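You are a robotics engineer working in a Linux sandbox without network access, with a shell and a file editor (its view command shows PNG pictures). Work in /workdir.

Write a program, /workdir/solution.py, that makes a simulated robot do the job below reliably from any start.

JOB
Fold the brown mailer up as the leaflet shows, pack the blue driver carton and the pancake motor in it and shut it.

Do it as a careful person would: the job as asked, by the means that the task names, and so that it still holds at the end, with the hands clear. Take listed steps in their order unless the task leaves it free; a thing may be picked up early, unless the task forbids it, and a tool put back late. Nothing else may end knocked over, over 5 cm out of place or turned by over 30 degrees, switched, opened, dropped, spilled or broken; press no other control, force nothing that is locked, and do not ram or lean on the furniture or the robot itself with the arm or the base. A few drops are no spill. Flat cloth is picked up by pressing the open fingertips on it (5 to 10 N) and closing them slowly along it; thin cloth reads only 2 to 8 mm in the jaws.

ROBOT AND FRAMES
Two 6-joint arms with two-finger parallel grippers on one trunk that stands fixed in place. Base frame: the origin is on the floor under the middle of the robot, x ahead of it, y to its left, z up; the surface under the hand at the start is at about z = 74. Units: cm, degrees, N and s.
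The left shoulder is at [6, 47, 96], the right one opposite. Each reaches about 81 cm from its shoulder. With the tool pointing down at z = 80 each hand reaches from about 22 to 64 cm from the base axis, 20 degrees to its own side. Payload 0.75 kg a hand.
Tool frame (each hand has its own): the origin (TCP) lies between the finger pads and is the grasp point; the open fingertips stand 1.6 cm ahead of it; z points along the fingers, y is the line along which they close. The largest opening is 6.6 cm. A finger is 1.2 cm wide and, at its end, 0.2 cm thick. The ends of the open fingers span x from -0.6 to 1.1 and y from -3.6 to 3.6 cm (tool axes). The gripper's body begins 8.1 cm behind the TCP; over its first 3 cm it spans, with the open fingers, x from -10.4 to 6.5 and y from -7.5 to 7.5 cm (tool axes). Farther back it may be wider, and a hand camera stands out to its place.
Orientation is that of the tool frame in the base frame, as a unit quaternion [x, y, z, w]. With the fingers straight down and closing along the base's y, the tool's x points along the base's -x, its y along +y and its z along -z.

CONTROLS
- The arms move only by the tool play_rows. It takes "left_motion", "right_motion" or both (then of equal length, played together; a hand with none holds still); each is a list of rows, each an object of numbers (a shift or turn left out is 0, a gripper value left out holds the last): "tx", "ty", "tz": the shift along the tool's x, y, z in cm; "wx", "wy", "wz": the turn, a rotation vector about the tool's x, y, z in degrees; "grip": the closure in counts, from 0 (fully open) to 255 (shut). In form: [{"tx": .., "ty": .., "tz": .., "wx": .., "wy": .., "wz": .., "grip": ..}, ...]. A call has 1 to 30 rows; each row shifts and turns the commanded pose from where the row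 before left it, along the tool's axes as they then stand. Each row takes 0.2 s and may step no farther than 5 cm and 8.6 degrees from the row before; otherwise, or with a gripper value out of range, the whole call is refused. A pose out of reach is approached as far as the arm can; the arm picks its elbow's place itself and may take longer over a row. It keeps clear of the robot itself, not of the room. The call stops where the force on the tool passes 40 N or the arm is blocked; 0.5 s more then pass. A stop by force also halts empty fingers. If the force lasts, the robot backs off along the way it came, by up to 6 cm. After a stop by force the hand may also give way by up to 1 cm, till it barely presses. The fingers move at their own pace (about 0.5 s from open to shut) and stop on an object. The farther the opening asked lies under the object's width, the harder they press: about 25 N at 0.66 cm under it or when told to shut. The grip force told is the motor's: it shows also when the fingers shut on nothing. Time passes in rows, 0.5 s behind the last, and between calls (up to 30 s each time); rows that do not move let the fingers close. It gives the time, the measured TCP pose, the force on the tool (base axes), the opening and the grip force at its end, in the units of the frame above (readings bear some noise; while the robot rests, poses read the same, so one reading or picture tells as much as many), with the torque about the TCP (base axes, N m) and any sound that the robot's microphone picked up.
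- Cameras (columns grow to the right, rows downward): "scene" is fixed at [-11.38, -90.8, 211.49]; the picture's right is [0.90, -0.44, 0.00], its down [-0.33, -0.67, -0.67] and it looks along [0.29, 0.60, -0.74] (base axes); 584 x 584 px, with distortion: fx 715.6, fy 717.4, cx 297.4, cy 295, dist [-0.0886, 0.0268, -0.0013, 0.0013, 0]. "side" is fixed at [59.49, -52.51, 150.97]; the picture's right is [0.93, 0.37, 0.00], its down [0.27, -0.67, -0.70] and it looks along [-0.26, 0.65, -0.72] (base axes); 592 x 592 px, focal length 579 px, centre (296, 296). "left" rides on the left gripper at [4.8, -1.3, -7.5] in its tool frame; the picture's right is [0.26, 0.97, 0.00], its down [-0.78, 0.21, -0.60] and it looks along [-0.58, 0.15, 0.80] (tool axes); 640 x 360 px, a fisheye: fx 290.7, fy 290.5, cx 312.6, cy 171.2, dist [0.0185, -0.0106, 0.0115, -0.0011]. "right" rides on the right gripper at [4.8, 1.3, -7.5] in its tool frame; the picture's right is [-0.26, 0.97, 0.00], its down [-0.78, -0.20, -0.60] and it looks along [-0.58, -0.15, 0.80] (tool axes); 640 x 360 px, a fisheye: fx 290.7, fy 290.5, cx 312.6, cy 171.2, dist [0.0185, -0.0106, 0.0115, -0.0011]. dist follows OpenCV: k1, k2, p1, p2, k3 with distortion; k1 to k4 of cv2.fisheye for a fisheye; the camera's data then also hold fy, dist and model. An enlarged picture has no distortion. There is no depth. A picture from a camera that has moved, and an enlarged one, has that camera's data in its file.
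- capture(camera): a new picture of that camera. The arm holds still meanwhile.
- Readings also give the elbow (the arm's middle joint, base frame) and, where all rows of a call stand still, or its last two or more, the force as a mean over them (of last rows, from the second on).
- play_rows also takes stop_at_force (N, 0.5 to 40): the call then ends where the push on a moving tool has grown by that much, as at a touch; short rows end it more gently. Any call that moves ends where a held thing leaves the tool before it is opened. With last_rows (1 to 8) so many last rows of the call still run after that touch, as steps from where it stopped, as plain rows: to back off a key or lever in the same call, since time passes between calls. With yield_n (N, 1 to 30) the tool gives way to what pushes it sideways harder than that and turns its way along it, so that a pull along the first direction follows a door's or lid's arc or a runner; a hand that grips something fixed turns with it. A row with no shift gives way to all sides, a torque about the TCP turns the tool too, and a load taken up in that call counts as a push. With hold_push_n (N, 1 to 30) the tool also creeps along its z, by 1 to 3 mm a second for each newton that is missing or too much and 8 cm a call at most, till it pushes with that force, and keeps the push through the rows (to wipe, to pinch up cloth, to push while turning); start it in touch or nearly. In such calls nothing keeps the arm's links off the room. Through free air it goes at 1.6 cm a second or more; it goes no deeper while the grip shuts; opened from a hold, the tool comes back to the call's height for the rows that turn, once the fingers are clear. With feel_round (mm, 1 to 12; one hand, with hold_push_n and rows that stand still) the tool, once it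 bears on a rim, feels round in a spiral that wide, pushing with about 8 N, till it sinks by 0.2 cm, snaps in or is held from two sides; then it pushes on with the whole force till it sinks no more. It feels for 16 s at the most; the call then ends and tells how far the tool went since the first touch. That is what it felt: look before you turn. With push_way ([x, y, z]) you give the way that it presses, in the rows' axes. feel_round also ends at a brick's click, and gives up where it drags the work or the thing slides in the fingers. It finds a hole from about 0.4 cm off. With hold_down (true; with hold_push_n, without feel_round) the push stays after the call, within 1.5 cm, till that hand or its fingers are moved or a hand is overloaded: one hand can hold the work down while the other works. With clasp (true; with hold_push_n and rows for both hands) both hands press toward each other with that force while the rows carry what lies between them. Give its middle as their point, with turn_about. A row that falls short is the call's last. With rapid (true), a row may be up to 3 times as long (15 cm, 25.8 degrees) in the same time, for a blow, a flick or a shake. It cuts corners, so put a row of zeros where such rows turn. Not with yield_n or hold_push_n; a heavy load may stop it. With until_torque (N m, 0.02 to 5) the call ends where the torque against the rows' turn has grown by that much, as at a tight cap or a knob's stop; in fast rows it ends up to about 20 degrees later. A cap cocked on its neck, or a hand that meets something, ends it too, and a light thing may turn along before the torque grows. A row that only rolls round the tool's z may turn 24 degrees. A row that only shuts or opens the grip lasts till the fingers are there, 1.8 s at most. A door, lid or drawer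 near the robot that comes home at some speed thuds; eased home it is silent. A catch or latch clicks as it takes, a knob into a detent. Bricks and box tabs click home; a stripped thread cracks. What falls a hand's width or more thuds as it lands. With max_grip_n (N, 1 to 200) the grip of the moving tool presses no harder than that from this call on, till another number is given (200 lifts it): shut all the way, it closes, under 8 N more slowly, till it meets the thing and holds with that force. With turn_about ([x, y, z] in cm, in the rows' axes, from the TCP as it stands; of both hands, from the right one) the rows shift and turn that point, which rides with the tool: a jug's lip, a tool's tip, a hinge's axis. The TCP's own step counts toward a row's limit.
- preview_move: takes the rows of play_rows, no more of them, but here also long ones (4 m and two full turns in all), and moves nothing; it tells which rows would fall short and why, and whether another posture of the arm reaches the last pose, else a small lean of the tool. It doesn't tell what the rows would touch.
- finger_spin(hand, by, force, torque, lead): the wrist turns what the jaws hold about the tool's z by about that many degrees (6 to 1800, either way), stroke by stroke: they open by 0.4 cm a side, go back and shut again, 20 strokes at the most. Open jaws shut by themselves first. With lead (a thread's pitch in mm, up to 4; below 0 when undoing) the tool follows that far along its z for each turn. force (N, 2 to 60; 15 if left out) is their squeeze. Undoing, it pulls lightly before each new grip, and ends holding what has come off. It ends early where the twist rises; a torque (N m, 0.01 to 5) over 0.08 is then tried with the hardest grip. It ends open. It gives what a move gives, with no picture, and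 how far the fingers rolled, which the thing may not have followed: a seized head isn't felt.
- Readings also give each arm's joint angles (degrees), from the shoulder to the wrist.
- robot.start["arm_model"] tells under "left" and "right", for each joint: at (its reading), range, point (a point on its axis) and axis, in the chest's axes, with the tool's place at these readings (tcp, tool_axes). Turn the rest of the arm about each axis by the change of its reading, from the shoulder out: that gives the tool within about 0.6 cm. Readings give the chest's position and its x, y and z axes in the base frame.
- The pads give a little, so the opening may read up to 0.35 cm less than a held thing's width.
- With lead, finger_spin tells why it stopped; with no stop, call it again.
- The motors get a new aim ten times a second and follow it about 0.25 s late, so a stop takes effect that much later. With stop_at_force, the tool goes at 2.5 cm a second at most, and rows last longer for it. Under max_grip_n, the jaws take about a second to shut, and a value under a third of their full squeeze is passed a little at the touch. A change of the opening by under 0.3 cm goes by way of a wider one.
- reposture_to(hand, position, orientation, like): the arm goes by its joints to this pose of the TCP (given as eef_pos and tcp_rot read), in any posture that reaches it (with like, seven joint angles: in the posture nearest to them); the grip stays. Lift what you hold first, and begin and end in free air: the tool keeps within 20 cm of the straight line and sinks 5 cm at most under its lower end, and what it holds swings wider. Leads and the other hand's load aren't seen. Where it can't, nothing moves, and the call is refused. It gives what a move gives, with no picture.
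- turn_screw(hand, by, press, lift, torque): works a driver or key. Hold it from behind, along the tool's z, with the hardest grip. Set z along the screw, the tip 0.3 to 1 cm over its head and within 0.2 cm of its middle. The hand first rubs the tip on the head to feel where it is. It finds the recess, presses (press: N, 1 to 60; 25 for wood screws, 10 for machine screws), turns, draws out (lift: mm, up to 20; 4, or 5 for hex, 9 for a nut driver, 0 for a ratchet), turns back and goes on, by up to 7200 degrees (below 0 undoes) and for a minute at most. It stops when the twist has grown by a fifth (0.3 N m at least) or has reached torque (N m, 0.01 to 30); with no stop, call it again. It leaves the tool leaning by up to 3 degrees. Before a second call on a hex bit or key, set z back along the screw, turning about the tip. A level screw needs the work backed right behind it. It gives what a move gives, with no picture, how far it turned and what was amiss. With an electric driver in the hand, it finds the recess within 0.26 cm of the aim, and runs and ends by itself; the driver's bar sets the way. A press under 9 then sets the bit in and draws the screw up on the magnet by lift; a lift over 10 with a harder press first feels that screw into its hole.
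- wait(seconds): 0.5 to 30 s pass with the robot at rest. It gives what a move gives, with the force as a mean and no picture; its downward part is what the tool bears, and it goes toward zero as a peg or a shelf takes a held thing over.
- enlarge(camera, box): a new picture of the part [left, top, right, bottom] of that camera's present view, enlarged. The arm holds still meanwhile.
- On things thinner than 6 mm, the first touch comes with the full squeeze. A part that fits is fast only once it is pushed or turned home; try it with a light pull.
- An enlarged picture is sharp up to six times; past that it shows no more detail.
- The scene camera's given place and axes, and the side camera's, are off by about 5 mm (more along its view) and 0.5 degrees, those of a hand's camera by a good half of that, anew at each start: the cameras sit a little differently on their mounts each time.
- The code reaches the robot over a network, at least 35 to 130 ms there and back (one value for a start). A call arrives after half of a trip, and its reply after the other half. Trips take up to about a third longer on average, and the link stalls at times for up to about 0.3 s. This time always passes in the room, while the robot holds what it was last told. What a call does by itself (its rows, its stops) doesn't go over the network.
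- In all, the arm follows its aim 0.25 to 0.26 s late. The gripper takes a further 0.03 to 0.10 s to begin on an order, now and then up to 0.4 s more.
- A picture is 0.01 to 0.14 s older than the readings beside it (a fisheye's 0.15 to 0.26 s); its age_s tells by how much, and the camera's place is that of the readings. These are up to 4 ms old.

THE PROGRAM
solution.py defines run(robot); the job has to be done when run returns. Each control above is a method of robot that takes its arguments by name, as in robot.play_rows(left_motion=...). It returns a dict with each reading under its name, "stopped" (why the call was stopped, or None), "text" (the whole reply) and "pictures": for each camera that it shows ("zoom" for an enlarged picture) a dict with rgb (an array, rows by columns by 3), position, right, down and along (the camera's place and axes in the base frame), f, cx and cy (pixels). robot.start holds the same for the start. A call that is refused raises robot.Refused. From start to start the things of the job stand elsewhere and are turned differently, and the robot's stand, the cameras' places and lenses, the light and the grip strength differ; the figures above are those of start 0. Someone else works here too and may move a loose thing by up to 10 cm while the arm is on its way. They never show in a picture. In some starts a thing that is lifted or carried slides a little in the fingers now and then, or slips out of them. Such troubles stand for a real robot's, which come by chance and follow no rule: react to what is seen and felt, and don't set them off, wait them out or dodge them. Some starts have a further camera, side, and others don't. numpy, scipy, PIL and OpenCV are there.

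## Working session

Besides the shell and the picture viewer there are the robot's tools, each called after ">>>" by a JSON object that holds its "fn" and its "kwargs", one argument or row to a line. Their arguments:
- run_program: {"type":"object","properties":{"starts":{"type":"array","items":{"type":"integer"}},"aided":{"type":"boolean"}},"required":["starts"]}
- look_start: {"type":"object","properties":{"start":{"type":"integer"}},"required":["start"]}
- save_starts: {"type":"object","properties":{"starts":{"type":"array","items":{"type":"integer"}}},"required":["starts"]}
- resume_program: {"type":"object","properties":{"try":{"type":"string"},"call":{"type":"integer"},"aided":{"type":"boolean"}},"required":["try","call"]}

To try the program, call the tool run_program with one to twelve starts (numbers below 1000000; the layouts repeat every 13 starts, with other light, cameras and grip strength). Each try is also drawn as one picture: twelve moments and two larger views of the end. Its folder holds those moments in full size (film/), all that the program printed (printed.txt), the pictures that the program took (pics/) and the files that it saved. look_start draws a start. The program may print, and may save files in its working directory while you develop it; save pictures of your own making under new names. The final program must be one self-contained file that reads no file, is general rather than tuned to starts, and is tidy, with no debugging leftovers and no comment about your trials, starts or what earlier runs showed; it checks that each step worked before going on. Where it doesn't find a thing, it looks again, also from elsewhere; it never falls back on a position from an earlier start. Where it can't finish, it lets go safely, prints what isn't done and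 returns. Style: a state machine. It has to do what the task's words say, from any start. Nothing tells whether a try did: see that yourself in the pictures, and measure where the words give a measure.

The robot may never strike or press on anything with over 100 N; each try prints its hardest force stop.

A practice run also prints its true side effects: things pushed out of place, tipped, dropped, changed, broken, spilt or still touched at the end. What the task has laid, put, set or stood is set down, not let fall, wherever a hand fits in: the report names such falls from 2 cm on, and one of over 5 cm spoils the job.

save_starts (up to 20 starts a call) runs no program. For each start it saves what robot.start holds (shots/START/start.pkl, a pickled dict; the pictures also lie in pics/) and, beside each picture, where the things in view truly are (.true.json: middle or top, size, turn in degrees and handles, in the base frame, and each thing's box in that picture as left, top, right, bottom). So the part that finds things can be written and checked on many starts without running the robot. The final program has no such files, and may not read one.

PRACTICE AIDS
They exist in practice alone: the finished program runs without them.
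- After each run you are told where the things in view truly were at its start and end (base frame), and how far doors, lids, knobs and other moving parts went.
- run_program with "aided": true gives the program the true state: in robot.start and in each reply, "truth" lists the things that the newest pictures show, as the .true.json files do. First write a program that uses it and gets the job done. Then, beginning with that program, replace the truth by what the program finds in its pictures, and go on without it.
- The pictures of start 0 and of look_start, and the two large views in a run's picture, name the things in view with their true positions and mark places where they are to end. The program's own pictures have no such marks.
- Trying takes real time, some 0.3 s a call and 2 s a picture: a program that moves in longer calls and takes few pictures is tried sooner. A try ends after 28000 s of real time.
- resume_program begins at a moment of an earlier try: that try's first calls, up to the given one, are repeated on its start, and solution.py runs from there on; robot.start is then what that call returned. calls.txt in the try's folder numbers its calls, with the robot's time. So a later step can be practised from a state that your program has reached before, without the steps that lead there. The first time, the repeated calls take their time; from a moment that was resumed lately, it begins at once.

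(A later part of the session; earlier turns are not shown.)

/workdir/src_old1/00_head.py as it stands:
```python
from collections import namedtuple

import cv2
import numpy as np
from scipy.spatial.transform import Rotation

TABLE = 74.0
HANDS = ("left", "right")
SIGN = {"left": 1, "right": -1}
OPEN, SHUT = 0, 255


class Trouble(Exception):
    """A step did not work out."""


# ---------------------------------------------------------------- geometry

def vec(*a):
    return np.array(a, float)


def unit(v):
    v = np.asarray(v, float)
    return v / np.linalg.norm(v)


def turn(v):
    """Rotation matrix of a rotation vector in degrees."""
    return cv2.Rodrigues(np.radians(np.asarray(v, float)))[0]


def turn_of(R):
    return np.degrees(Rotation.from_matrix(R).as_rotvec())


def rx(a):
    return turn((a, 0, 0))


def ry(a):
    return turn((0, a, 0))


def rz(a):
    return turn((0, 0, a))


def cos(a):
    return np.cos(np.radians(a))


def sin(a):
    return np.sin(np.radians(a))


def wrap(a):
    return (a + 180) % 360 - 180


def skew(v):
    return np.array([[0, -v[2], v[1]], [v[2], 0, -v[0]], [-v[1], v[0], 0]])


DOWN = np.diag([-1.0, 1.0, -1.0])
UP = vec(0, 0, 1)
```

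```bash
        self.travel({hand: on_top(lid, up=5)})
        self.go(hand, on_top(lid, up=1), 2, free=True)
        self.go(hand, [on_top(lid, 3), on_top(87, 8), on_top(91, 13)], 0.4, rest=10)
        self.show('lid')  #D
        self.lift([hand], 10)
        self.box.angles.update(lid=90, tuck=89)
EOF
cat > src/45_plan.py <<'EOF'


# ---------------------------------------------------------------- the state machine

PARKING = {MOTOR: vec(47, -34), CARTON: vec(42, 47)}


def in_the_way(thing, place):
    return np.linalg.norm(place[:2] - PARKING[thing]) > 5 and (thing is MOTOR or place[1] < 41)


class Job(Hands):
    """Each state checks its goal against what was last seen. If it is met, the next state follows; if not, it acts, looks and is entered again."""

    def __init__(self, robot):
        super().__init__(robot)
        self.places = {}
        self.clicked = set()
        self.side = "right"
        self.tries = Counter()

    def attempt(self, what, most=4):
        self.tries[what] += 1
        print(f"--- {what} {self.tries[what]}")  #D
        if self.tries[what] > most:
            raise GiveUp(what)

    def angle(self, name):
        return self.box.angles[name]

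    def off(self, place, cm, degrees):
        return np.linalg.norm(self.box.place[:2] - place[:2]) > cm or abs(self.box.place[2] - place[2]) > degrees

    def calibrate(self):
        self.attempt("finding the mailer", 3)
        self.learn_arms()
        return self.clear_table

    def clear_table(self):
        for thing in (MOTOR, CARTON):
            if thing not in self.places:
                self.places[thing] = self.search(thing)
            if in_the_way(thing, self.places[thing]):
                self.attempt(f"moving the {thing.name} aside", 6)
                self.pick(thing, self.places.pop(thing))
                self.put_aside(thing, PARKING[thing])
                return self.clear_table
        self.look()
        return self.place_blank

    def place_blank(self):
        if not self.off(WORK_PLACE, 1.0, 2.5):
            return self.front_wall
        self.attempt("placing the blank", 8)
        self.drag(WORK_PLACE)
        self.look()
        return self.place_blank

    def front_wall(self):
        if self.angle("front") > 72:
            return self.back_wall
        if self.off(WORK_PLACE, 2, 5):
            return self.place_blank
        if self.angle("front") < 20 and self.angle("back") < 10:
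            self.attempt("creasing the back wall", 7)
            self.crease_back()
            self.look({"back": (0, 40)})
        else:
            self.attempt("raising the front wall", 5)
            self.raise_front()
            self.look({"front": (0, 110), "back": (0, 30), "left front ear": (-45, 20), "right front ear": (-45, 20)})
        return self.front_wall

    def back_wall(self):
        if self.angle("back") > 79 and self.tries["setting the back wall"]:
            return self.square_up
        if self.off(WORK_PLACE, 3.5, 9):
            if self.holder:
                self.lift([self.holder], 6)
            return self.place_blank
        if self.angle("back") < 7:
            self.attempt("creasing the back wall", 7)
            if self.holder:
                self.lift([self.holder], 6)
            self.crease_back()
            self.look({"back": (0, 40)})
        elif self.angle("back") < 60:
            self.attempt("raising the back wall")
            self.raise_back()
            self.look({"front": (50, 110), "back": (0, 100), "lid": (-5, 20)})
        else:
            self.attempt("setting the back wall")
            self.overbend_back()
            self.look({"front": (50, 110), "back": (50, 105), "lid": (-5, 20), **{f"{side} {wall} ear": (-45, 20) for side in HANDS for wall in WALLS}})
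        return self.back_wall

    def square_up(self):
        if not self.off(SQUARE_PLACE, 1.0, 2.5):
            return self.ears
        self.attempt("turning the mailer square", 6)
        self.drag(SQUARE_PLACE)
        self.look({"front": (50, 110), "back": (65, 100)})
        return self.square_up

    def steady(self, hand):
        """See to it that this hand pins the floor. Tells whether it had to go there."""
        if self.holder == hand:
            return False
        if self.holder:
            self.leave()
        self.enter(hand)
        self.look({"front": (50, 110), "back": (60, 100)})
        return True

    def ears(self):
        for hand in HANDS:
            open_ears = [wall for wall in WALLS if self.angle(f"{hand} {wall} ear") < 72]
            if open_ears:
                if not self.steady(other(hand)):
                    self.attempt(f"folding the {hand} ears")
                    for wall in open_ears:
                        self.fold_ear(hand, wall)
                    self.look({"front": (50, 110), "back": (60, 100), **{f"{hand} {wall} ear": (-45, 135) for wall in WALLS}})
                return self.ears
        return self.side_walls

    def side_walls(self):
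        for hand in ("right", "left"):
            outer, top, inner = (self.angle(f"{hand} {name}") for name in SIDE)
            flap = {f"{hand} {name}": limits for name, limits in SIDE.items()}
            if outer > 83 and top + inner > 160 and (hand in self.clicked or self.tries[f"seating the {hand} wall"]):
                continue
            leaning = [wall for wall in WALLS if self.angle(wall) < 83.5 and self.tries[f"squaring the {wall} wall for the {hand} one"] < 2]
            self.heard = ""
            if outer > 83 and top + inner > 160:
                self.attempt(f"seating the {hand} wall")
                self.travel({hand: self.claw(hand, 22, 11, 58, 0)})
                self.seat_side(hand)
                self.look(flap)
            elif self.steady(other(hand)):
                pass
            elif outer + top + inner < 15:
                self.attempt(f"creasing the {hand} flap", 6)
                self.crease_side(hand)
                self.look({hand + " inner": (0, 60)})
            elif leaning:
                for wall in leaning:
                    self.attempt(f"squaring the {wall} wall for the {hand} one")
                    self.square(hand, wall)
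                self.look({"front": (50, 110), "back": (60, 100)})
            else:
                self.attempt(f"rolling the {hand} wall")
                self.roll_side(hand)
                self.look({"front": (60, 100), "back": (70, 100), **flap})
            if "click" in self.heard:
                self.clicked.add(hand)
            return self.side_walls
        return self.pack

    def packed(self, thing):
        place = self.places.get(thing)
        return place is not None and np.all(np.abs((self.box.axes.T @ (vec(*place[:2], TABLE) - self.box.point(0, 0, 0)))[:2]) < (5.9, 9))

    def pack(self):
        for thing in (MOTOR, CARTON):
            if thing not in self.places:
                self.places[thing] = self.inspect(thing)
            if not self.packed(thing):
                self.attempt(f"packing the {thing.name}", 6)
                self.pick(thing, self.places.pop(thing))
                self.put_in(thing)
                return self.pack
        self.look({"back": (75, 95)})
        return self.wings

    def inspect(self, thing):
        """Look for the thing in the mailer, and then on the table."""
        hand = thing.hand
        for lean in (tilt(-8, 10, -90), tilt(-18, 20, -90)):
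            self.travel({other(hand): self.facing(other(hand), vec(0, 16, 8), 36, tilt(8, 12, -90))})
            self.travel({hand: self.facing(hand, vec(0, 2, 1), 32, lean)}, rest=1)
            place = find(self.sighting(hand).view, thing)
            self.dump_last(thing, place)  #D
            self.travel({hand: self.lookout(hand)})
            if place is not None:
                return place
        return self.search(thing)

    def wings(self):
        least = min(self.angle(hand + " wing") for hand in HANDS)
        if least > 85:
            return self.shut
        if least < 38:
            self.attempt("turning the wings in")
            self.turn_wings()
        else:
            self.attempt("setting the wings")
            self.pinch_wings()
        self.look({"back": (75, 95), "lid": (-10, 35), "left wing": (-20, 130), "right wing": (-20, 130)})
        return self.wings

    def shut(self):
        if self.angle("lid") > 86.5 and self.tries["pressing the lid home"]:
            return None
        if self.angle("lid") > 66:
            self.attempt("pressing the lid home")
            self.press_lid()
        elif self.angle("tuck") < 38:
            self.attempt("creasing the tuck")
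            self.crease_tuck()
        else:
            self.attempt("tucking the lid in", 5)
            self.tuck_in()
        self.look({"front": (75, 95), "back": (75, 95), "lid": (-10, 95), "tuck": (-20, 115)})
        return self.shut

    def recover(self):
        """After a stop: get the hands clear and see how things stand."""
        self.attempt("getting over mishaps", 12)
        self.back_off()
        if self.tries["placing the blank"]:
            self.look(self.unlocked())

    def work(self):
        state, shaken = self.calibrate, False
        while state:
            try:
                if shaken:
                    self.recover()
                    shaken = False
                self.checkpoint(state)  #D
                state = state()
            except (Trouble, self.robot.Refused) as trouble:
                print(f"{state.__name__}: {trouble}")
                shaken = True


def run(robot):
    job = Job(robot)
    try:
        job.work()
        print("The mailer is folded, packed and shut.")
    except GiveUp as reason:
        print(f"Not done: gave up {reason}.")
EOF
python3 - <<'EOF'
s=open('/workdir/src/00_head.py').read()
s=s.replace('''    """A step did not work out."""
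''','''    """A step did not work out."""


class GiveUp(Exception):
    """A step has been tried too often."""
''')
open('/workdir/src/00_head.py','w').write(s)
EOF
cat > dev/dbg.py <<'EOF'

LONG={'front wall':'front','back wall':'back','lid':'lid','tuck flap':'tuck'}
for s_ in HANDS:
    for a_,b_ in (('front ear','front ear'),('back ear','back ear'),('outer wall','outer'),('wall top','top'),('inner wall','inner'),('lid wing','wing')): LONG[s_+' '+a_]=s_+' '+b_
SHORT={n:(n[0].upper()+''.join(w[0] for w in n.split()[1:]) if n not in('lid','tuck') else n) for n in HINGES}
PEEK=True; OVERRIDE=True; RESUME=None; UNTIL=None
def pack_view(v): return ({**v.shot,'rgb':cv2.imencode('.png',v.shot['rgb'])[1]},v.eye,v.axes)
class Dev(Job):
    def __init__(s,robot):
        s.T={}; s.n=0; s.A={}; s.moving=set(); robot.job=s; s.gauge=None; s.t0=time.time(); s.points=[]; s.looks=0; s.seen={}
        Job.__init__(s,robot); s.note(robot.start)
    def note(s,r):
        s.fresh={t['name'].replace('brown mailer ',''):t for t in r.get('truth',[])}; s.T.update(s.fresh); s.t=r.get('time_s',getattr(s,'t',0))
        if r.get('pictures'): s.seen.update({LONG[n]:t['now'] for n,t in s.fresh.items() if 'now' in t}); s.A.update(s.seen)
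    def call(s,name,**k):
        if name not in('capture','enlarge'): s.seen={}
        r=Job.call(s,name,**k); s.n+=1; s.note(r)
        if r['stopped']: print('STOP',s.n,r['stopped'][:150])
        for l in r['text'].split('\n'):
            if 'sound' in l or 'click' in l or 'thud' in l or 'short' in l or 'heard' in l: print('   NOTE',s.n,l[:200])
        return r
    def move(s,*a,**k):
        s.swinging=k.get('swing',False); return Job.move(s,*a,**k)
    def show(s,tag,hs=HANDS):
        print(f'[{s.n} {s.t:.0f}s] {tag}',*[f'| {h[0]} e={s.arms[h].pose[0]-s.arms[h].goal[0]} F={s.arms[h].force.round().astype(int)}' for h in hs])
    def true_place(s):
        m=s.T['brown mailer']; p=vec(*m['centre'][:2],m['yaw']+90)
        if s.gauge is None: s.gauge=s.box.place.copy(),p
        e,t=s.gauge; return vec(*(e[:2]+(rz(e[2]-t[2])@vec(*(p-t)[:2],0))[:2]),p[2]+e[2]-t[2])
    def truth(s):
        if 'brown mailer' not in s.T: return ''
        return f"{s.true_place()} t{s.T['brown mailer']['tilt']} "+' '.join(f'{SHORT[n]}={a:.0f}' for n,a in s.seen.items() if abs(a)>1.5)
    def peek(s,tag):
        if PEEK and not MOCK: s.overview(s.box.point(2,0,7),17)
        s.show(tag+' '+s.truth())
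    def learn_arms(s):
        Job.learn_arms(s)
        if 'brown mailer' in s.T: s.true_place()
    def sighting(s,hand):
        s.last=Job.sighting(s,hand); return s.last
    def dump_last(s,thing,place):
        print('inspect',thing.name,place); s.looks+=1; pickle.dump(dict(views=[pack_view(s.last.view)],thing=thing.name,box=(s.box.place,s.box.angles)),open(f'thing{s.looks:02d}.pkl','wb'))
    def track(s,views,box,loose):
        t0=time.time(); b=track(views,box,loose); s.looks+=1; aided='brown mailer' in s.T
        pickle.dump(dict(views=[pack_view(v) for v in views],prior=(box.place,box.angles),loose=loose,est=(b.place,b.angles),true=(s.true_place(),dict(s.seen)) if aided else None,what=s.what),open(f'look{s.looks:02d}.pkl','wb'))
        ag=agreement(views,b); err={n:b.angles[n]-a for n,a in s.seen.items()}
        print(f'[{s.n} {s.t:.0f}s {time.time()-s.t0:.0f}r] LOOK{s.looks} {b.place} d{b.place-box.place} err{b.place-s.true_place() if aided else ""} fit {ag[0]:.0f}/{ag[1]:.0f}/{ag[2]:.0f}',
              ' '.join(f'{SHORT[n]}={b.angles[n]:.0f}'+(f'({err[n]:+.0f})' if abs(err.get(n,0))>1.5 else '') for n in HINGES if n in loose or abs(err.get(n,0))>2.5))
        if aided and OVERRIDE and (np.abs((b.place-s.true_place())/(.5,.5,2)).max()>1 or any(abs(e)>(4 if n=='back' else 10) for n,e in err.items())):
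            print('OVERRIDE',s.truth()); b=Mailer(*s.true_place(),{**b.angles,**s.seen})
        return b
    def fits(s,views,box):
        ok=Job.fits(views,box)
        if not ok and OVERRIDE and s.gauge: print('would not fit',agreement(views,box)); return True
        return ok
    what=''
    def attempt(s,what,most=4):
        s.what=what
        if UNTIL and what.startswith(UNTIL): raise GiveUp('until')
        Job.attempt(s,what,most)
    def checkpoint(s,state):
        if MOCK: return
        s.points.append(dict(n=s.n+(RESUME['n'] if RESUME else 0),state=state.__name__,box=(s.box.place.tolist(),{k:float(v) for k,v in s.box.angles.items()}),holder=s.holder,tries=dict(s.tries),clicked=list(s.clicked),places={t.name:p.tolist() for t,p in s.places.items()},
            fix=[a.tolist() for a in s.scene_fix],gauge=s.gauge and [a.tolist() for a in s.gauge],
            arms={h:{k:(getattr(a,k).tolist() if k!='command' else [c.tolist() for c in a.command]) for k in('cal','lag','cov','way','run','command','q_goal','push')} for h,a in s.arms.items()}))
        pickle.dump(s.points,open('points.pkl','wb'))
    def calibrate(s):
        if not RESUME: return Job.calibrate(s)
        R=RESUME; s.box=Mailer(*R['box'][0],R['box'][1]); s.holder=R['holder']; s.tries=Counter(R['tries']); s.clicked=set(R['clicked']); s.places={t:np.array(R['places'][t.name]) for t in(MOTOR,CARTON) if t.name in R['places']}
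        s.scene_fix=tuple(map(np.array,R['fix'])); s.gauge=R['gauge'] and tuple(map(np.array,R['gauge']))
        for h,a in s.arms.items():
            for k,v in R['arms'][h].items(): setattr(a,k,np.array(v) if k!='command' else tuple(map(np.array,v)))
        s.scene=View(s.call('capture',camera='scene')['pictures']['scene'])
        if s.tries['placing the blank']: s.look({'front':(0,100),'back':(0,100)})
        return getattr(s,R['state'])
def run(robot):
    job=Dev(robot)
    try: job.work(); print('DONE',job.t,round(time.time()-job.t0),job.truth())
    except GiveUp as reason: print('GAVE UP',reason,job.t,round(time.time()-job.t0))
EOF
cat > dev/b.sh <<'EOF'
#!/bin/bash
# dev build; extra python lines as arguments
cd /workdir; cat src/00_head.py dev/pre.py src/10_arm.py src/20_mailer.py src/3*.py src/4*.py dev/dbg.py > solution.py; for l in "$@"; do echo "$l" >> solution.py; done
EOF
python3 - <<'EOF'
s=open('/workdir/dev/mock.py').read()
a=s.index('Arm.trail=')
s=s[:a]+'''Arm.trail=lambda s,q: np.zeros((6,11)); SOFTNESS=0; MOCK=True
E=lambda k,d:eval(os.environ.get(k,d)); MPLACE=E('P','34,8,0'); DW=vec(*E('DW','0,0,0')); DS=vec(*E('DS','0,0,0')); WORK_PLACE=WORK_PLACE+DW; SQUARE_PLACE=SQUARE_PLACE+DS
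POS={MOTOR:vec(*E('M','35,-22'),0),CARTON:vec(*E('C','35,35,-20'))}; LOW=[]
class V: view=None; eye=vec(0,0,0)
def _learn(s): s.box=Mailer(*MPLACE)
def _look(s,loose=None): s.moving=set(); s.travel({hand: s.lookout(hand) for hand in HANDS if hand != s.holder})
Dev.learn_arms=_learn; Dev.look=_look; Dev.sighting=lambda s,h:V; Dev.overview=lambda *a:V; Dev.check_grip=lambda *a:0; Dev.dump_last=lambda *a:0
find=lambda v,t:POS[t]
def wrapm(name,moving,after=None):
    f=getattr(Job,name)
    def g(s,*a):
        s.moving={m.replace('#',a[0]).replace('@',a[-1]) if a and isinstance(a[0],str) else m for m in moving}; f(s,*a)
        if after: after(s,*a)
    setattr(Dev,name,g)
LID=['lid','tuck','left wing','right wing']
wrapm('put_aside',[],lambda s,t,at:POS.update({t:vec(*at,0)})); wrapm('put_in',[],lambda s,t:POS.update({t:s.box.place+(0,3*SIGN[t.hand],0)}))
wrapm('crease_back',['back']+LID); wrapm('raise_front',['front','left front ear','right front ear','lid','back']); wrapm('raise_back',['back']+LID); wrapm('overbend_back',['back']+LID)
wrapm('fold_ear',['# @ ear']); wrapm('crease_side',['# inner']); wrapm('square',['@','# @ ear']+LID); wrapm('roll_side',['# inner','# top','# outer'],lambda s,h:setattr(s,'heard','click'))
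for n in('turn_wings','pinch_wings','crease_tuck','tuck_in','press_lid'): wrapm(n,LID)
def _ears(s,hand,wall):
    s.moving={f'{hand} {wall} ear'}; Job.fold_ear(s,hand,wall); s.box.angles[wall]=76
Dev.fold_ear=_ears
r=Mock(); run(r); builtins.print('time',round(r.t),'calls',r.n); pickle.dump(np.vstack(LOW),open('/tmp/low.pkl','wb'))
'''
s=s.replace("            for h in M:\n                for n,X","            for h in M:\n                if not s.job.what.startswith(('moving','packing')): X=np.vstack(list(P[h].values())); LOW.append(X[X[:,2]<76.8][::3])\n                for n,X")
s=s.replace("'transit')][-2:]","'travel','play','g','work','_ears')][-2:]")
open('/workdir/dev/mock.py','w').write(s)
EOF
dev/b.sh; time python3 dev/mock.py | grep -v '^\[' | cut -c1-230
```

```text
--- finding the mailer 1
--- moving the pancake motor aside 1
hover pancake motor [ 35. -22.   0.] [ 35. -22.   0.]
--- moving the driver carton aside 1
hover driver carton [ 35.  35. -20.] [ 35.  35. -20.]
--- placing the blank 1
--- creasing the back wall 1
--- raising the front wall 1
37 front_wall:1444/raise_front:1034 [36 34 92  5 39 56] [ 69  31 104 -22  28 -27] r rail-stand 0.0
40 front_wall:1444/raise_front:1038 [ 65  38  95 -18  29 -34] r rail-stand 0.1
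42 front_wall:1444/raise_front:1041 [ 39  33 106  75  30  -1] l -jointstep -16.5
--- raising the back wall 1
--- setting the back wall 1
--- turning the mailer square 1
80 square_up:1475/drag:986 [ 35  27 118  22  31  23] [ 36  35 101  18  41  17] r fingers-back 0.0; r fingers-lid 0.4; r fingers-right back ear 0.0; r fingers-right wing 0.0; r rail-lid 0.0; r rail-right wing 0.0; r eye-right wing 
81 square_up:1475/drag:986 [ 36  31 110  20  36  20] [ 36  31 110  20  36  20] r rail-right wing 0.5
87 hold:949/press:937 [ 55  38  99  12  23 135] r rail-front 0.6
--- folding the left ears 1
96 ears:1496/fold_ear:1126 [  38   40  116  130   47 -155] l rail-left wing 0.5
104 hold:949/press:937 [ 55  38  99  12  23 135] l rail-front 0.7
--- folding the right ears 1
113 ears:1496/fold_ear:1126 [  38   40  115  129   47 -154] r rail-right wing 0.6
--- creasing the right flap 1
--- squaring the front wall for the right one 1
--- squaring the back wall for the right one 1
--- rolling the right wall 1
137 side_walls:1527/roll_side:1169 [ 18  33 131 101  46 -77] r rail-table 0.9
138 side_walls:1527/roll_side:1170 [ 34  34 122 115  49 -71] r rail-table 1.0
139 side_walls:1527/roll_side:1174 [ 59  36  83  13  32 140] l rail-lid 0.6; l rail-tuck 0.6
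140 side_walls:1527/roll_side:1175 [ 61  49  76  14  26 140] [ 34  35 122 116  50 -72] l rail-lid 0.6; l rail-tuck 0.7; hands 0.4; l rail-front 0.6
141 side_walls:1527/roll_side:1179 [ 61  50  76  14  25 140] [ 34  35 122 116  50 -72] l rail-front 0.1; hands 0.5
142 side_walls:1527/roll_side:1181 [ 31  28 125 110  49 -67] hands 1.0
143 roll_side:1182/seat_side:1188 [ 36  29 122 110  43 -63] hands 0.9
144 roll_side:1182/seat_side:1189 [ 36  31 121 112  43 -65] hands 0.8
145 roll_side:1182/seat_side:1191 [ 13  17 134  90  53 -62] hands 0.8
146 side_walls:1527/roll_side:1183 [ 32   0 129  22  35 105] l rail-front 0.2; l d405-left front ear 0.5; l rail-lid 0.6; l rail-tuck 0.6
149 enter:957/hold:948 [ 55  25  96   8  38 140] r rail-tuck 0.7
150 hold:949/press:936 [ 55  37  99  12  24 135] r fingers-right front ear 0.6; r fingers-right top 0.4; r fingers-right inner 0.3
151 hold:949/press:937 [ 55  38  99  12  23 135] r fingers-right front ear 0.6; r fingers-right top 0.4; r fingers-right inner 0.2; r rail-front 0.7
--- creasing the left flap 1
--- rolling the left wall 1
162 side_walls:1527/roll_side:1169 [ 18  33 131 101  46 -77] l rail-table 0.9
163 side_walls:1527/roll_side:1170 [ 34  34 122 115  49 -71] l rail-table 1.0
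164 side_walls:1527/roll_side:1174 [ 59  36  83  13  32 140] r fingers-right front ear 0.6; r fingers-right top 0.4; r fingers-right inner 0.2; r rail-lid 0.6; r rail-tuck 0.6
165 side_walls:1527/roll_side:1175 [ 34  35 122 116  50 -72] [ 61  49  76  14  26 140] r rail-lid 0.6; r rail-tuck 0.7; hands 0.4; r rail-front 0.6
166 side_walls:1527/roll_side:1179 [ 34  35 122 116  50 -72] [ 61  50  76  14  25 140] r rail-front 0.1; hands 0.5
167 side_walls:1527/roll_side:1181 [ 31  28 125 110  49 -67] hands 1.0
168 roll_side:1182/seat_side:1188 [ 36  29 122 110  43 -63] hands 0.9
169 roll_side:1182/seat_side:1189 [ 36  31 121 112  43 -65] hands 0.8
170 roll_side:1182/seat_side:1191 [ 13  17 134  90  53 -62] hands 0.8
171 side_walls:1527/roll_side:1183 [ 32   0 129  22  35 105] r rail-front 0.2; r d405-right front ear 0.4; r d405-right outer 0.5; r d405-right top 0.1; r d405-right inner 0.1; r rail-lid 0.6; r rail-tuck 0.6
--- packing the pancake motor 1
hover pancake motor [ 47. -34.   0.] [ 47. -34.   0.]
181 pack:1545/put_in:1245 [  60   45   78   -9   53 -115] r fingers-right top 0.5; r fingers-right inner 0.4
--- packing the driver carton 1
hover driver carton [42. 47.  0.] [42. 47.  0.]
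194 pack:1545/put_in:1245 [  60   45   78   -9   53 -115] l fingers-left top 0.7; l fingers-left inner 0.5
--- turning the wings in 1
--- setting the wings 1
--- creasing the tuck 1
213 shut:1584/crease_tuck:1317 [ 49  37  44  14  81 -41] l reach 2.4
216 shut:1584/crease_tuck:1320 [  72   47   94 -128   73   57] [30 57 68 61 75  2] l wrist-stand 0.7
--- tucking the lid in 1
223 shut:1587/tuck_in:1346 [ 51  40  43  17  78 -40] l reach 2.3
224 shut:1587/tuck_in:1347 [ 51  39  52  17  70 -42] [30 57 68 61 75  2] l reach 2.4
225 shut:1587/tuck_in:1348 [ 63  32  80  -7  43 -22] [31 58 66 61 75  4] r fingers-back 0.6
226 shut:1587/tuck_in:1352 [ 69  36  87 -30  34   0] [31 57 67 61 75  3] r fingers-back 0.6
--- pressing the lid home 1
DONE 748.0000000000001 148 
time 748 calls 236
real	2m30.464s
user	2m25.656s
sys	0m0.286s
```

```bash
cd /workdir && wc -l src/*.py dev/*.py && cat src/00_head.py src/10_arm.py src/20_mailer.py
```

```text
    71 src/00_head.py
   250 src/10_arm.py
    73 src/20_mailer.py
   327 src/30_sight.py
   194 src/35_eyes.py
   452 src/40_job.py
   244 src/45_plan.py
    84 dev/L.py
     4 dev/L2.py
    22 dev/c1.py
    13 dev/c2.py
    12 dev/c3.py
    19 dev/c4.py
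     1 dev/calfix.py
    29 dev/cam.py
    79 dev/dbg.py
    15 dev/e1.py
    26 dev/e10.py
    39 dev/e11.py
    15 dev/e2.py
    21 dev/e3.py
    19 dev/e4.py
    15 dev/e5.py
    15 dev/e6.py
    28 dev/e7.py
    12 dev/e8.py
    23 dev/e9.py
    57 dev/geo.py
    24 dev/kin.py
    60 dev/lib0.py
   115 dev/lib1.py
    10 dev/m.py
    61 dev/mock.py
    58 dev/model.py
    11 dev/ov.py
     7 dev/pre.py
    14 dev/proj.py
    16 dev/r.py
    14 dev/s1.py
    14 dev/s2.py
    13 dev/s3.py
    22 dev/s4.py
    45 dev/t1.py
    28 dev/t2.py
    22 dev/t3.py
    25 dev/t4.py
    19 dev/t5.py
    17 dev/v.py
  2754 total
import re
from collections import Counter, namedtuple

import cv2
import numpy as np
from scipy.spatial.transform import Rotation

TABLE = 74.0
HANDS = ("left", "right")
SIGN = {"left": 1, "right": -1}
OPEN, SHUT = 0, 255


class Trouble(Exception):
    """A step did not work out."""


class GiveUp(Exception):
    """A step has been tried too often."""


# ---------------------------------------------------------------- geometry

def vec(*a):
    return np.array(a, float)


def unit(v):
    v = np.asarray(v, float)
    return v / np.linalg.norm(v)


def turn(v):
    """Rotation matrix of a rotation vector in degrees."""
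    return cv2.Rodrigues(np.radians(np.asarray(v, float)))[0]


def turn_of(R):
    return np.degrees(Rotation.from_matrix(R).as_rotvec())


def rx(a):
    return turn((a, 0, 0))


def ry(a):
    return turn((0, a, 0))


def rz(a):
    return turn((0, 0, a))


def cos(a):
    return np.cos(np.radians(a))


def sin(a):
    return np.sin(np.radians(a))


def wrap(a):
    return (a + 180) % 360 - 180


def skew(v):
    return np.array([[0, -v[2], v[1]], [v[2], 0, -v[0]], [-v[1], v[0], 0]])


DOWN = np.diag([-1.0, 1.0, -1.0])
UP = vec(0, 0, 1)


# ---------------------------------------------------------------- the arms

UPPER_ARM, FOREARM, HAND, KINK = 30.594, 30.0, 20.0, 11.31
FINGER_END = 1.6
SOFTNESS = vec(0.7, 0.2, 0.22, 1.2, 0.5, 3.0)  # degrees for each N m
LIMITS = np.array([[-175, -104, 2, -175, -105, -175], [175, 70, 178, 175, 126, 175]], float)


def shoulder(hand):
    return vec(6, 47 * SIGN[hand], 96)


def links(hand, q):
    """TCP pose, joint axes and points on these axes for joint angles q."""
    m = -SIGN[hand]
    waist = rz(m * q[0])
    fore = waist @ ry(q[1] + q[2])
    rolled = fore @ rz(m * q[3])
    R = rolled @ ry(q[4]) @ rz(m * q[5])
    top = shoulder(hand)
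    elbow = top + UPPER_ARM * waist @ vec(sin(q[1] + KINK), 0, cos(q[1] + KINK))
    wrist = elbow + FOREARM * fore[:, 2]
    axes = np.array([m * UP, waist[:, 1], waist[:, 1], m * fore[:, 2], rolled[:, 1], m * R[:, 2]])
    return wrist + HAND * R[:, 2], R, axes, np.array([top, top, elbow, wrist, wrist, wrist])


def forward(hand, q):
    return links(hand, q)[:2]


def inverse(hand, p, R, near=None):
    m = -SIGN[hand]
    w = p - HAND * R[:, 2] - shoulder(hand)
    heading = np.degrees(np.arctan2(w[1], w[0]))
    bend = np.arccos(np.clip((w @ w - UPPER_ARM ** 2 - FOREARM ** 2) / (2 * UPPER_ARM * FOREARM), -1, 1))
    lean = np.arctan2(np.hypot(w[0], w[1]), w[2]) - np.arctan2(FOREARM * np.sin(bend), UPPER_ARM + FOREARM * np.cos(bend))
    lean, bend = np.degrees(lean) - KINK, np.degrees(bend) + KINK
    M = (rz(heading) @ ry(lean + bend)).T @ R
    a, b, c = np.degrees([np.arctan2(M[1, 2], M[0, 2]), np.arccos(np.clip(M[2, 2], -1, 1)), np.arctan2(M[2, 1], -M[2, 0])])
    if near is None:
        return vec(m * heading, lean, bend, m * a, b, m * c)
    both = [vec(m * heading, lean, bend, m * (a + k), s * b, m * (c + k)) for k, s in ((0, 1), (180, -1))]
    for q in both:
        q[[3, 5]] = near[[3, 5]] + wrap(q[[3, 5]] - near[[3, 5]])
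    return min(both, key=lambda q: np.abs(q - near).sum())


def jacobian(hand, q):
    """TCP shift (cm) and turn (degrees) per degree of each joint."""
    p, _, axes, points = links(hand, q)
    return np.vstack([np.radians(np.cross(axes, p - points)).T, axes.T])


def weight(hand, q):
    """Rough torque of gravity on each joint, in N m."""
    _, R, axes, pts = links(hand, q)
    masses = ((0.8, 0.25 * pts[0] + 0.75 * pts[2], 2), (0.9, (pts[2] + pts[3]) / 2, 3), (1.0, pts[3] + 8 * R[:, 2], 5))
    torque = np.zeros(6)
    for kg, at, n in masses:
        torque[:n] -= 0.0981 * kg * np.cross(axes[:n], at - pts[:n])[:, 2]
    return torque


def true_pose(hand, q, cal):
    """Where the tool really is for joint readings q. cal: joint offsets, camera mount, flex, base."""
    p, R = forward(hand, q + joint_error(hand, q, cal))
    Q = turn(cal[18:21])
    return shoulder(hand) + Q @ (p - shoulder(hand)) + cal[15:18], Q @ R


def joint_error(hand, q, cal):
    return cal[:6] + weight(hand, q) * vec(0, cal[12], cal[13], cal[14], cal[14], 0)


Way = namedtuple("Way", "p R grip push", defaults=(None, np.zeros(3)))


class Arm:
    """One arm: its calibration, and a learnt model of how its soft joints trail their command."""

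    def __init__(self, hand, reading):
        self.hand = hand
        self.cal = np.zeros(21)
        self.read(reading)
        self.lag = vec(0.1, 0.17, 0.23, 0.21, 0.27, 0.1, 0.08, 0.055, 0.14, 0.065, 0.45)
        self.cov = np.diag(np.r_[np.zeros(6), np.full(6, 0.06), 0.015, 0.02, 0.02, 0.03, 0.2] ** 2)
        self.way = np.zeros(6)
        self.run = np.zeros(6)
        self.restart(forward(hand, self.q - self.trail(self.q) @ self.lag), 0.5)

    def read(self, reading):
        self.tcp = vec(*reading[self.hand + "_eef_pos"]), Rotation.from_quat(reading[self.hand + "_tcp_rot"]).as_matrix()
        self.q = inverse(self.hand, *self.tcp, vec(*reading[self.hand + "_joint angles"])[[0, 1, 3, 4, 5, 6]])
        self.gap = reading[self.hand + "_finger_gap"]
        self.force = vec(*reading[self.hand + "_wrist_force"])

    @property
    def pose(self):
        return true_pose(self.hand, self.q, self.cal)

    @property
    def goal(self):
        return Way(*true_pose(self.hand, self.q_goal, self.cal), None, self.push)

    def restart(self, command, doubt):
        """Take up a commanded pose that is known only to within doubt."""
        self.command, self.q_goal, self.push = command, self.q, np.zeros(3)
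        self.cov[:6] = 0
        self.cov[:, :6] = 0
        self.cov[:6, :6] = np.eye(6) * doubt ** 2
        self.run[:] = 0

    def joints(self, p, R, near=None):
        """The joint readings at which the tool really has this pose."""
        Q, top = turn(self.cal[18:21]), shoulder(self.hand)
        q = inverse(self.hand, top + Q.T @ (p - self.cal[15:18] - top), Q.T @ R, near)
        return q - joint_error(self.hand, q, self.cal)

    def trail(self, q):
        """Joint lag as a linear function of self.lag: friction, its growth with load, and sag."""
        g = weight(self.hand, q)
        M = np.zeros((6, 11))
        M[:, :6] = -np.diag(self.way)
        M[1, 6], M[2, 7] = -self.way[1] * abs(g[1]), -self.way[2] * abs(g[2])
        M[1, 8], M[2, 9], M[3, 10], M[4, 10] = g[1:5]
        return M

    def row(self, q, push):
        """The row that brings the joints to q in spite of their lag, pushing with this force at the fingertips."""
        step = q - self.q_goal
        self.way = np.clip(self.way + step / 0.08, -1, 1)
        self.run = np.where(step * self.run < 0, 0, self.run) + step
        self.q_goal, self.push = q, push
        p, R, axes, points = links(self.hand, q)
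        wind_up = SOFTNESS * (np.cross(axes, p + FINGER_END * R[:, 2] - points) @ push) / 100
        (p0, R0), (p1, R1) = self.command, forward(self.hand, q - self.trail(q) @ self.lag + wind_up)
        shift, spin = R0.T @ (p1 - p0), turn_of(R0.T @ R1)
        shift, spin = shift / max(1, np.linalg.norm(shift) / 4.95), spin / max(1, np.linalg.norm(spin) / 8.5)
        self.command = p0 + R0 @ shift, R0 @ turn(spin)
        carry = np.eye(17)
        carry[:3, 3:6] = -np.radians(skew(R0 @ shift))
        self.cov = carry @ self.cov @ carry.T
        return dict(zip(("tx", "ty", "tz", "wx", "wy", "wz"), map(float, np.r_[shift, spin])))

    def learn(self):
        """Kalman update of the commanded pose and the lag from a reading taken in free air."""
        q = inverse(self.hand, *self.command, self.q)
        M, J = self.trail(q), jacobian(self.hand, self.q)
        p, R = forward(self.hand, q + M @ self.lag)
        miss = np.r_[self.tcp[0] - p, turn_of(self.tcp[1] @ R.T)]
        if np.linalg.norm(miss[:3]) > 1:
            self.cov[:6, :6] += np.eye(6)
        H = np.hstack([np.eye(6), J @ M])
        spread = np.where(np.abs(self.run) > 0.3, 0.14, 0.4)
        noise = J @ np.diag(spread ** 2) @ J.T + np.diag(vec(0.02, 0.02, 0.02, 0.08, 0.08, 0.08) ** 2)
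        self.cov[:6, :6] += np.eye(6) * 0.02 ** 2
        K = self.cov @ H.T @ np.linalg.inv(H @ self.cov @ H.T + noise)
        x = K @ miss
        self.cov = (np.eye(17) - K @ H) @ self.cov
        self.command = self.command[0] + x[:3], turn(x[3:6]) @ self.command[1]
        self.lag = self.lag + x[6:]

    def leg(self, q, push, end, swing):
        """The joints along the way from q to end, as a function of the share gone, and that way's size."""
        p, R = true_pose(self.hand, q, self.cal)
        shift, spin = end.p - p, turn_of(R.T @ end.R)
        if swing:
            step = self.joints(end.p, end.R) - q

            def along(s, near=None):
                now = q + s * step
                for _ in range(4):
                    now[:3] += np.linalg.solve(jacobian(self.hand, now)[:3, :3], p + s * shift - true_pose(self.hand, now, self.cal)[0])
                return now, push + s * (end.push - push)

            turns = [forward(self.hand, along(s)[0])[1] for s in np.linspace(0, 1, 6)]
            rate = 5 * max(np.linalg.norm(turn_of(a.T @ b)) for a, b in zip(turns, turns[1:]))
            return along, (np.linalg.norm(shift), max(rate, np.abs(step).max() / 1.5))
        size = max(np.linalg.norm(shift), np.linalg.norm(end.push - push) / 10), np.linalg.norm(spin)
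        return lambda s, near: (self.joints(p + s * shift, R @ turn(s * spin), near), push + s * (end.push - push)), size


class Rig:
    """Both arms, moved through waypoints given as true poses."""

    def __init__(self, robot):
        self.robot = robot
        self.arms = {hand: Arm(hand, robot.start) for hand in HANDS}
        self.heard = ""

    def call(self, name, **arguments):
        reply = getattr(self.robot, name)(**arguments)
        if "left_eef_pos" in reply:
            for arm in self.arms.values():
                arm.read(reply)
        self.heard += " ".join(line for line in reply["text"].split("\n") if "click" in line)
        return reply

    def move(self, paths, speed=3.0, free=False, swing=False, rest=0, carrying=False, **options):
        """Play waypoint lists, in step for both hands.

        speed is in cm a row. free: it ends in the air, so the lag can be learnt. swing: the wrist turns by its joints.
        """
        paths = {hand: path if isinstance(path, list) else [path] for hand, path in paths.items()}
        tracks = {hand: [(self.arms[hand].q_goal, self.arms[hand].push, None)] for hand in paths}
        count = max(map(len, paths.values()))
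        for i in range(count):
            ends = {hand: path[min(i, len(path) - 1)] for hand, path in paths.items()}
            legs = {hand: self.arms[hand].leg(*tracks[hand][-1][:2], end, swing) for hand, end in ends.items()}
            length = max(max(cm / speed, degrees / min(7, 2 + 3 * speed)) for _, (cm, degrees) in legs.values())
            shares = list(np.linspace(0, 1, max(1, int(np.ceil(length))) + 1)[1:])
            if free and i == count - 1 and speed > 1 and length > 0.5:
                shares[-1:] = [1 - k / len(shares) for k in (0.35, 0.12, 0)]
            for hand, (along, _) in legs.items():
                for s in shares:
                    tracks[hand].append(along(s, tracks[hand][-1][0]) + (ends[hand].grip,))
        self.play({hand: track[1:] + track[-1:] * rest for hand, track in tracks.items()}, carrying, options)
        for hand in paths:
            if "hold_push_n" in options:
                self.arms[hand].cov[:3, :3] += np.eye(3)
        for attempt in range(3 * free):
            for hand in paths:
                self.arms[hand].learn()
            astray = [hand for hand in paths if np.linalg.norm(self.arms[hand].pose[0] - self.arms[hand].goal.p) > 0.5]
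            if not astray or attempt == 2:
                break
            print("astray", astray, [self.arms[hand].pose[0] - self.arms[hand].goal.p for hand in astray])  #D
            self.play({hand: tracks[hand][-1:] * 2 for hand in astray}, carrying, options)

    def play(self, tracks, carrying, options):
        """Send the steps of a move. Card that slides in the fingers stops a call too; then the rest is sent again."""
        done, total = 0, len(next(iter(tracks.values())))
        while done < total:
            motion = {hand + "_motion": [dict(self.arms[hand].row(q, push), **({} if grip is None else {"grip": int(grip)}))
                                         for q, push, grip in track[done:done + 30]] for hand, track in tracks.items()}
            reply = self.call("play_rows", **motion, **options)
            if reply["stopped"]:
                for arm in self.arms.values():
                    arm.restart(arm.tcp, 1.0)
                row = re.search(r"row (\d+)", reply["stopped"])
                if carrying or not row or "left the tool" not in reply["stopped"]:
                    raise Trouble(reply["stopped"].split(";")[0])
                done += int(row[1])
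            else:
                done += 30
            for hand in tracks:
                if f"{hand} hand out of reach" in reply["text"]:
                    self.arms[hand].cov[:6, :6] += np.eye(6)


# ---------------------------------------------------------------- the mailer
# Its own axes: u runs from the front wall to the lid, v to the left, z up from the table.

CARD = 0.3
Panel = namedtuple("Panel", "parent pivot axis outline")


def cut_blank():
    panels = {}

    def add(name, parent, pivot, axis, outline):
        panels[name] = Panel(parent, vec(*pivot, 0), vec(*axis, 0), np.array(outline, float))

    def both_halves(half):
        return half + [(u, -v) for u, v in half[::-1] if v]

    add("floor", None, (0, 0), (0, 0), both_halves([(-5.9, 9.83), (5.9, 9.83)]))
    add("front", "floor", (-5.9, 0), (0, 1), both_halves([(-5.9, 9.48), (-12.19, 9.48), (-12.19, 1.05), (-11.45, 0.74), (-11.14, 0)]))
    add("back", "floor", (5.9, 0), (0, -1), both_halves([(5.9, 9.48), (12.23, 9.48)]))
    add("lid", "back", (12.23, 0), (0, -1), both_halves([(12.23, 8.72), (23.65, 8.72)]))
    add("tuck", "lid", (23.65, 0), (0, -1), both_halves([(23.65, 8.27), (27.4, 8.27), (28.4, 8.0), (29.1, 7.3), (29.38, 6.3)]))
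    ear = [(6.23, 9.48), (12.03, 9.48), (11.82, 12.55), (10.4, 15.08), (6.65, 15.08), (6.23, 14.62)]
    inner = [(5.68, 16.82), (5.35, 23.0), (4.28, 23.0), (4.1, 23.33), (2.2, 23.33), (2.03, 23.0)]
    wing = [(12.48, 8.72), (23.07, 8.72), (21.15, 14.15), (17.35, 14.15), (15.4, 12.9), (13.8, 11.5), (12.8, 10.05)]
    for side, m in SIGN.items():
        for name, parent, v, outline in (
                ("front ear", "front", 9.48, [(-u, v) for u, v in ear]),
                ("back ear", "back", 9.48, ear),
                ("outer", "floor", 9.83, [(-6.05, 9.83), (6.05, 9.83), (6.05, 16.14), (-6.05, 16.14)]),
                ("top", side + " outer", 16.14, [(-5.68, 16.14), (5.68, 16.14), (5.68, 16.82), (-5.68, 16.82)]),
                ("inner", side + " top", 16.82, inner + [(-u, v) for u, v in inner[::-1]]),
                ("wing", "lid", 8.72, wing)):
            add(side + " " + name, parent, (0, m * v), (m, 0), [(u, m * w) for u, w in outline])
    return panels


PANELS = cut_blank()
HINGES = list(PANELS)[1:]


class Mailer:
    """The mailer's place on the table and the angles of its creases (0 is flat)."""

    def __init__(self, x, y, yaw, angles=None):
        self.place = vec(x, y, yaw)
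        self.angles = {**dict.fromkeys(HINGES, 0.0), **(angles or {})}

    def copy(self, **angles):
        return Mailer(*self.place, {**self.angles, **angles})

    @property
    def axes(self):
        return rz(self.place[2])

    def point(self, u, v, z):
        return vec(*self.place[:2], TABLE) + self.axes @ vec(u, v, z)

    def frames(self):
        """For each panel the turn and shift that take it from the flat blank to where it is."""
        frames = {"floor": (self.axes, self.point(0, 0, CARD / 2))}
        for name in HINGES:
            panel = PANELS[name]
            R, t = frames[panel.parent]
            Q = turn(panel.axis * self.angles[name])
            frames[name] = R @ Q, t + R @ (panel.pivot - Q @ panel.pivot)
        return frames

    def spot(self, name, u, v, z=0, **angles):
        """Where, in the mailer's axes, the point u, v, z of a flat panel has got to, or would with other angles."""
        R, t = Mailer(0, 0, 0, {**self.angles, **{key.replace("_", " "): a for key, a in angles.items()}}).frames()[name]
        return R @ vec(u, v, z) + t - TABLE * UP
```

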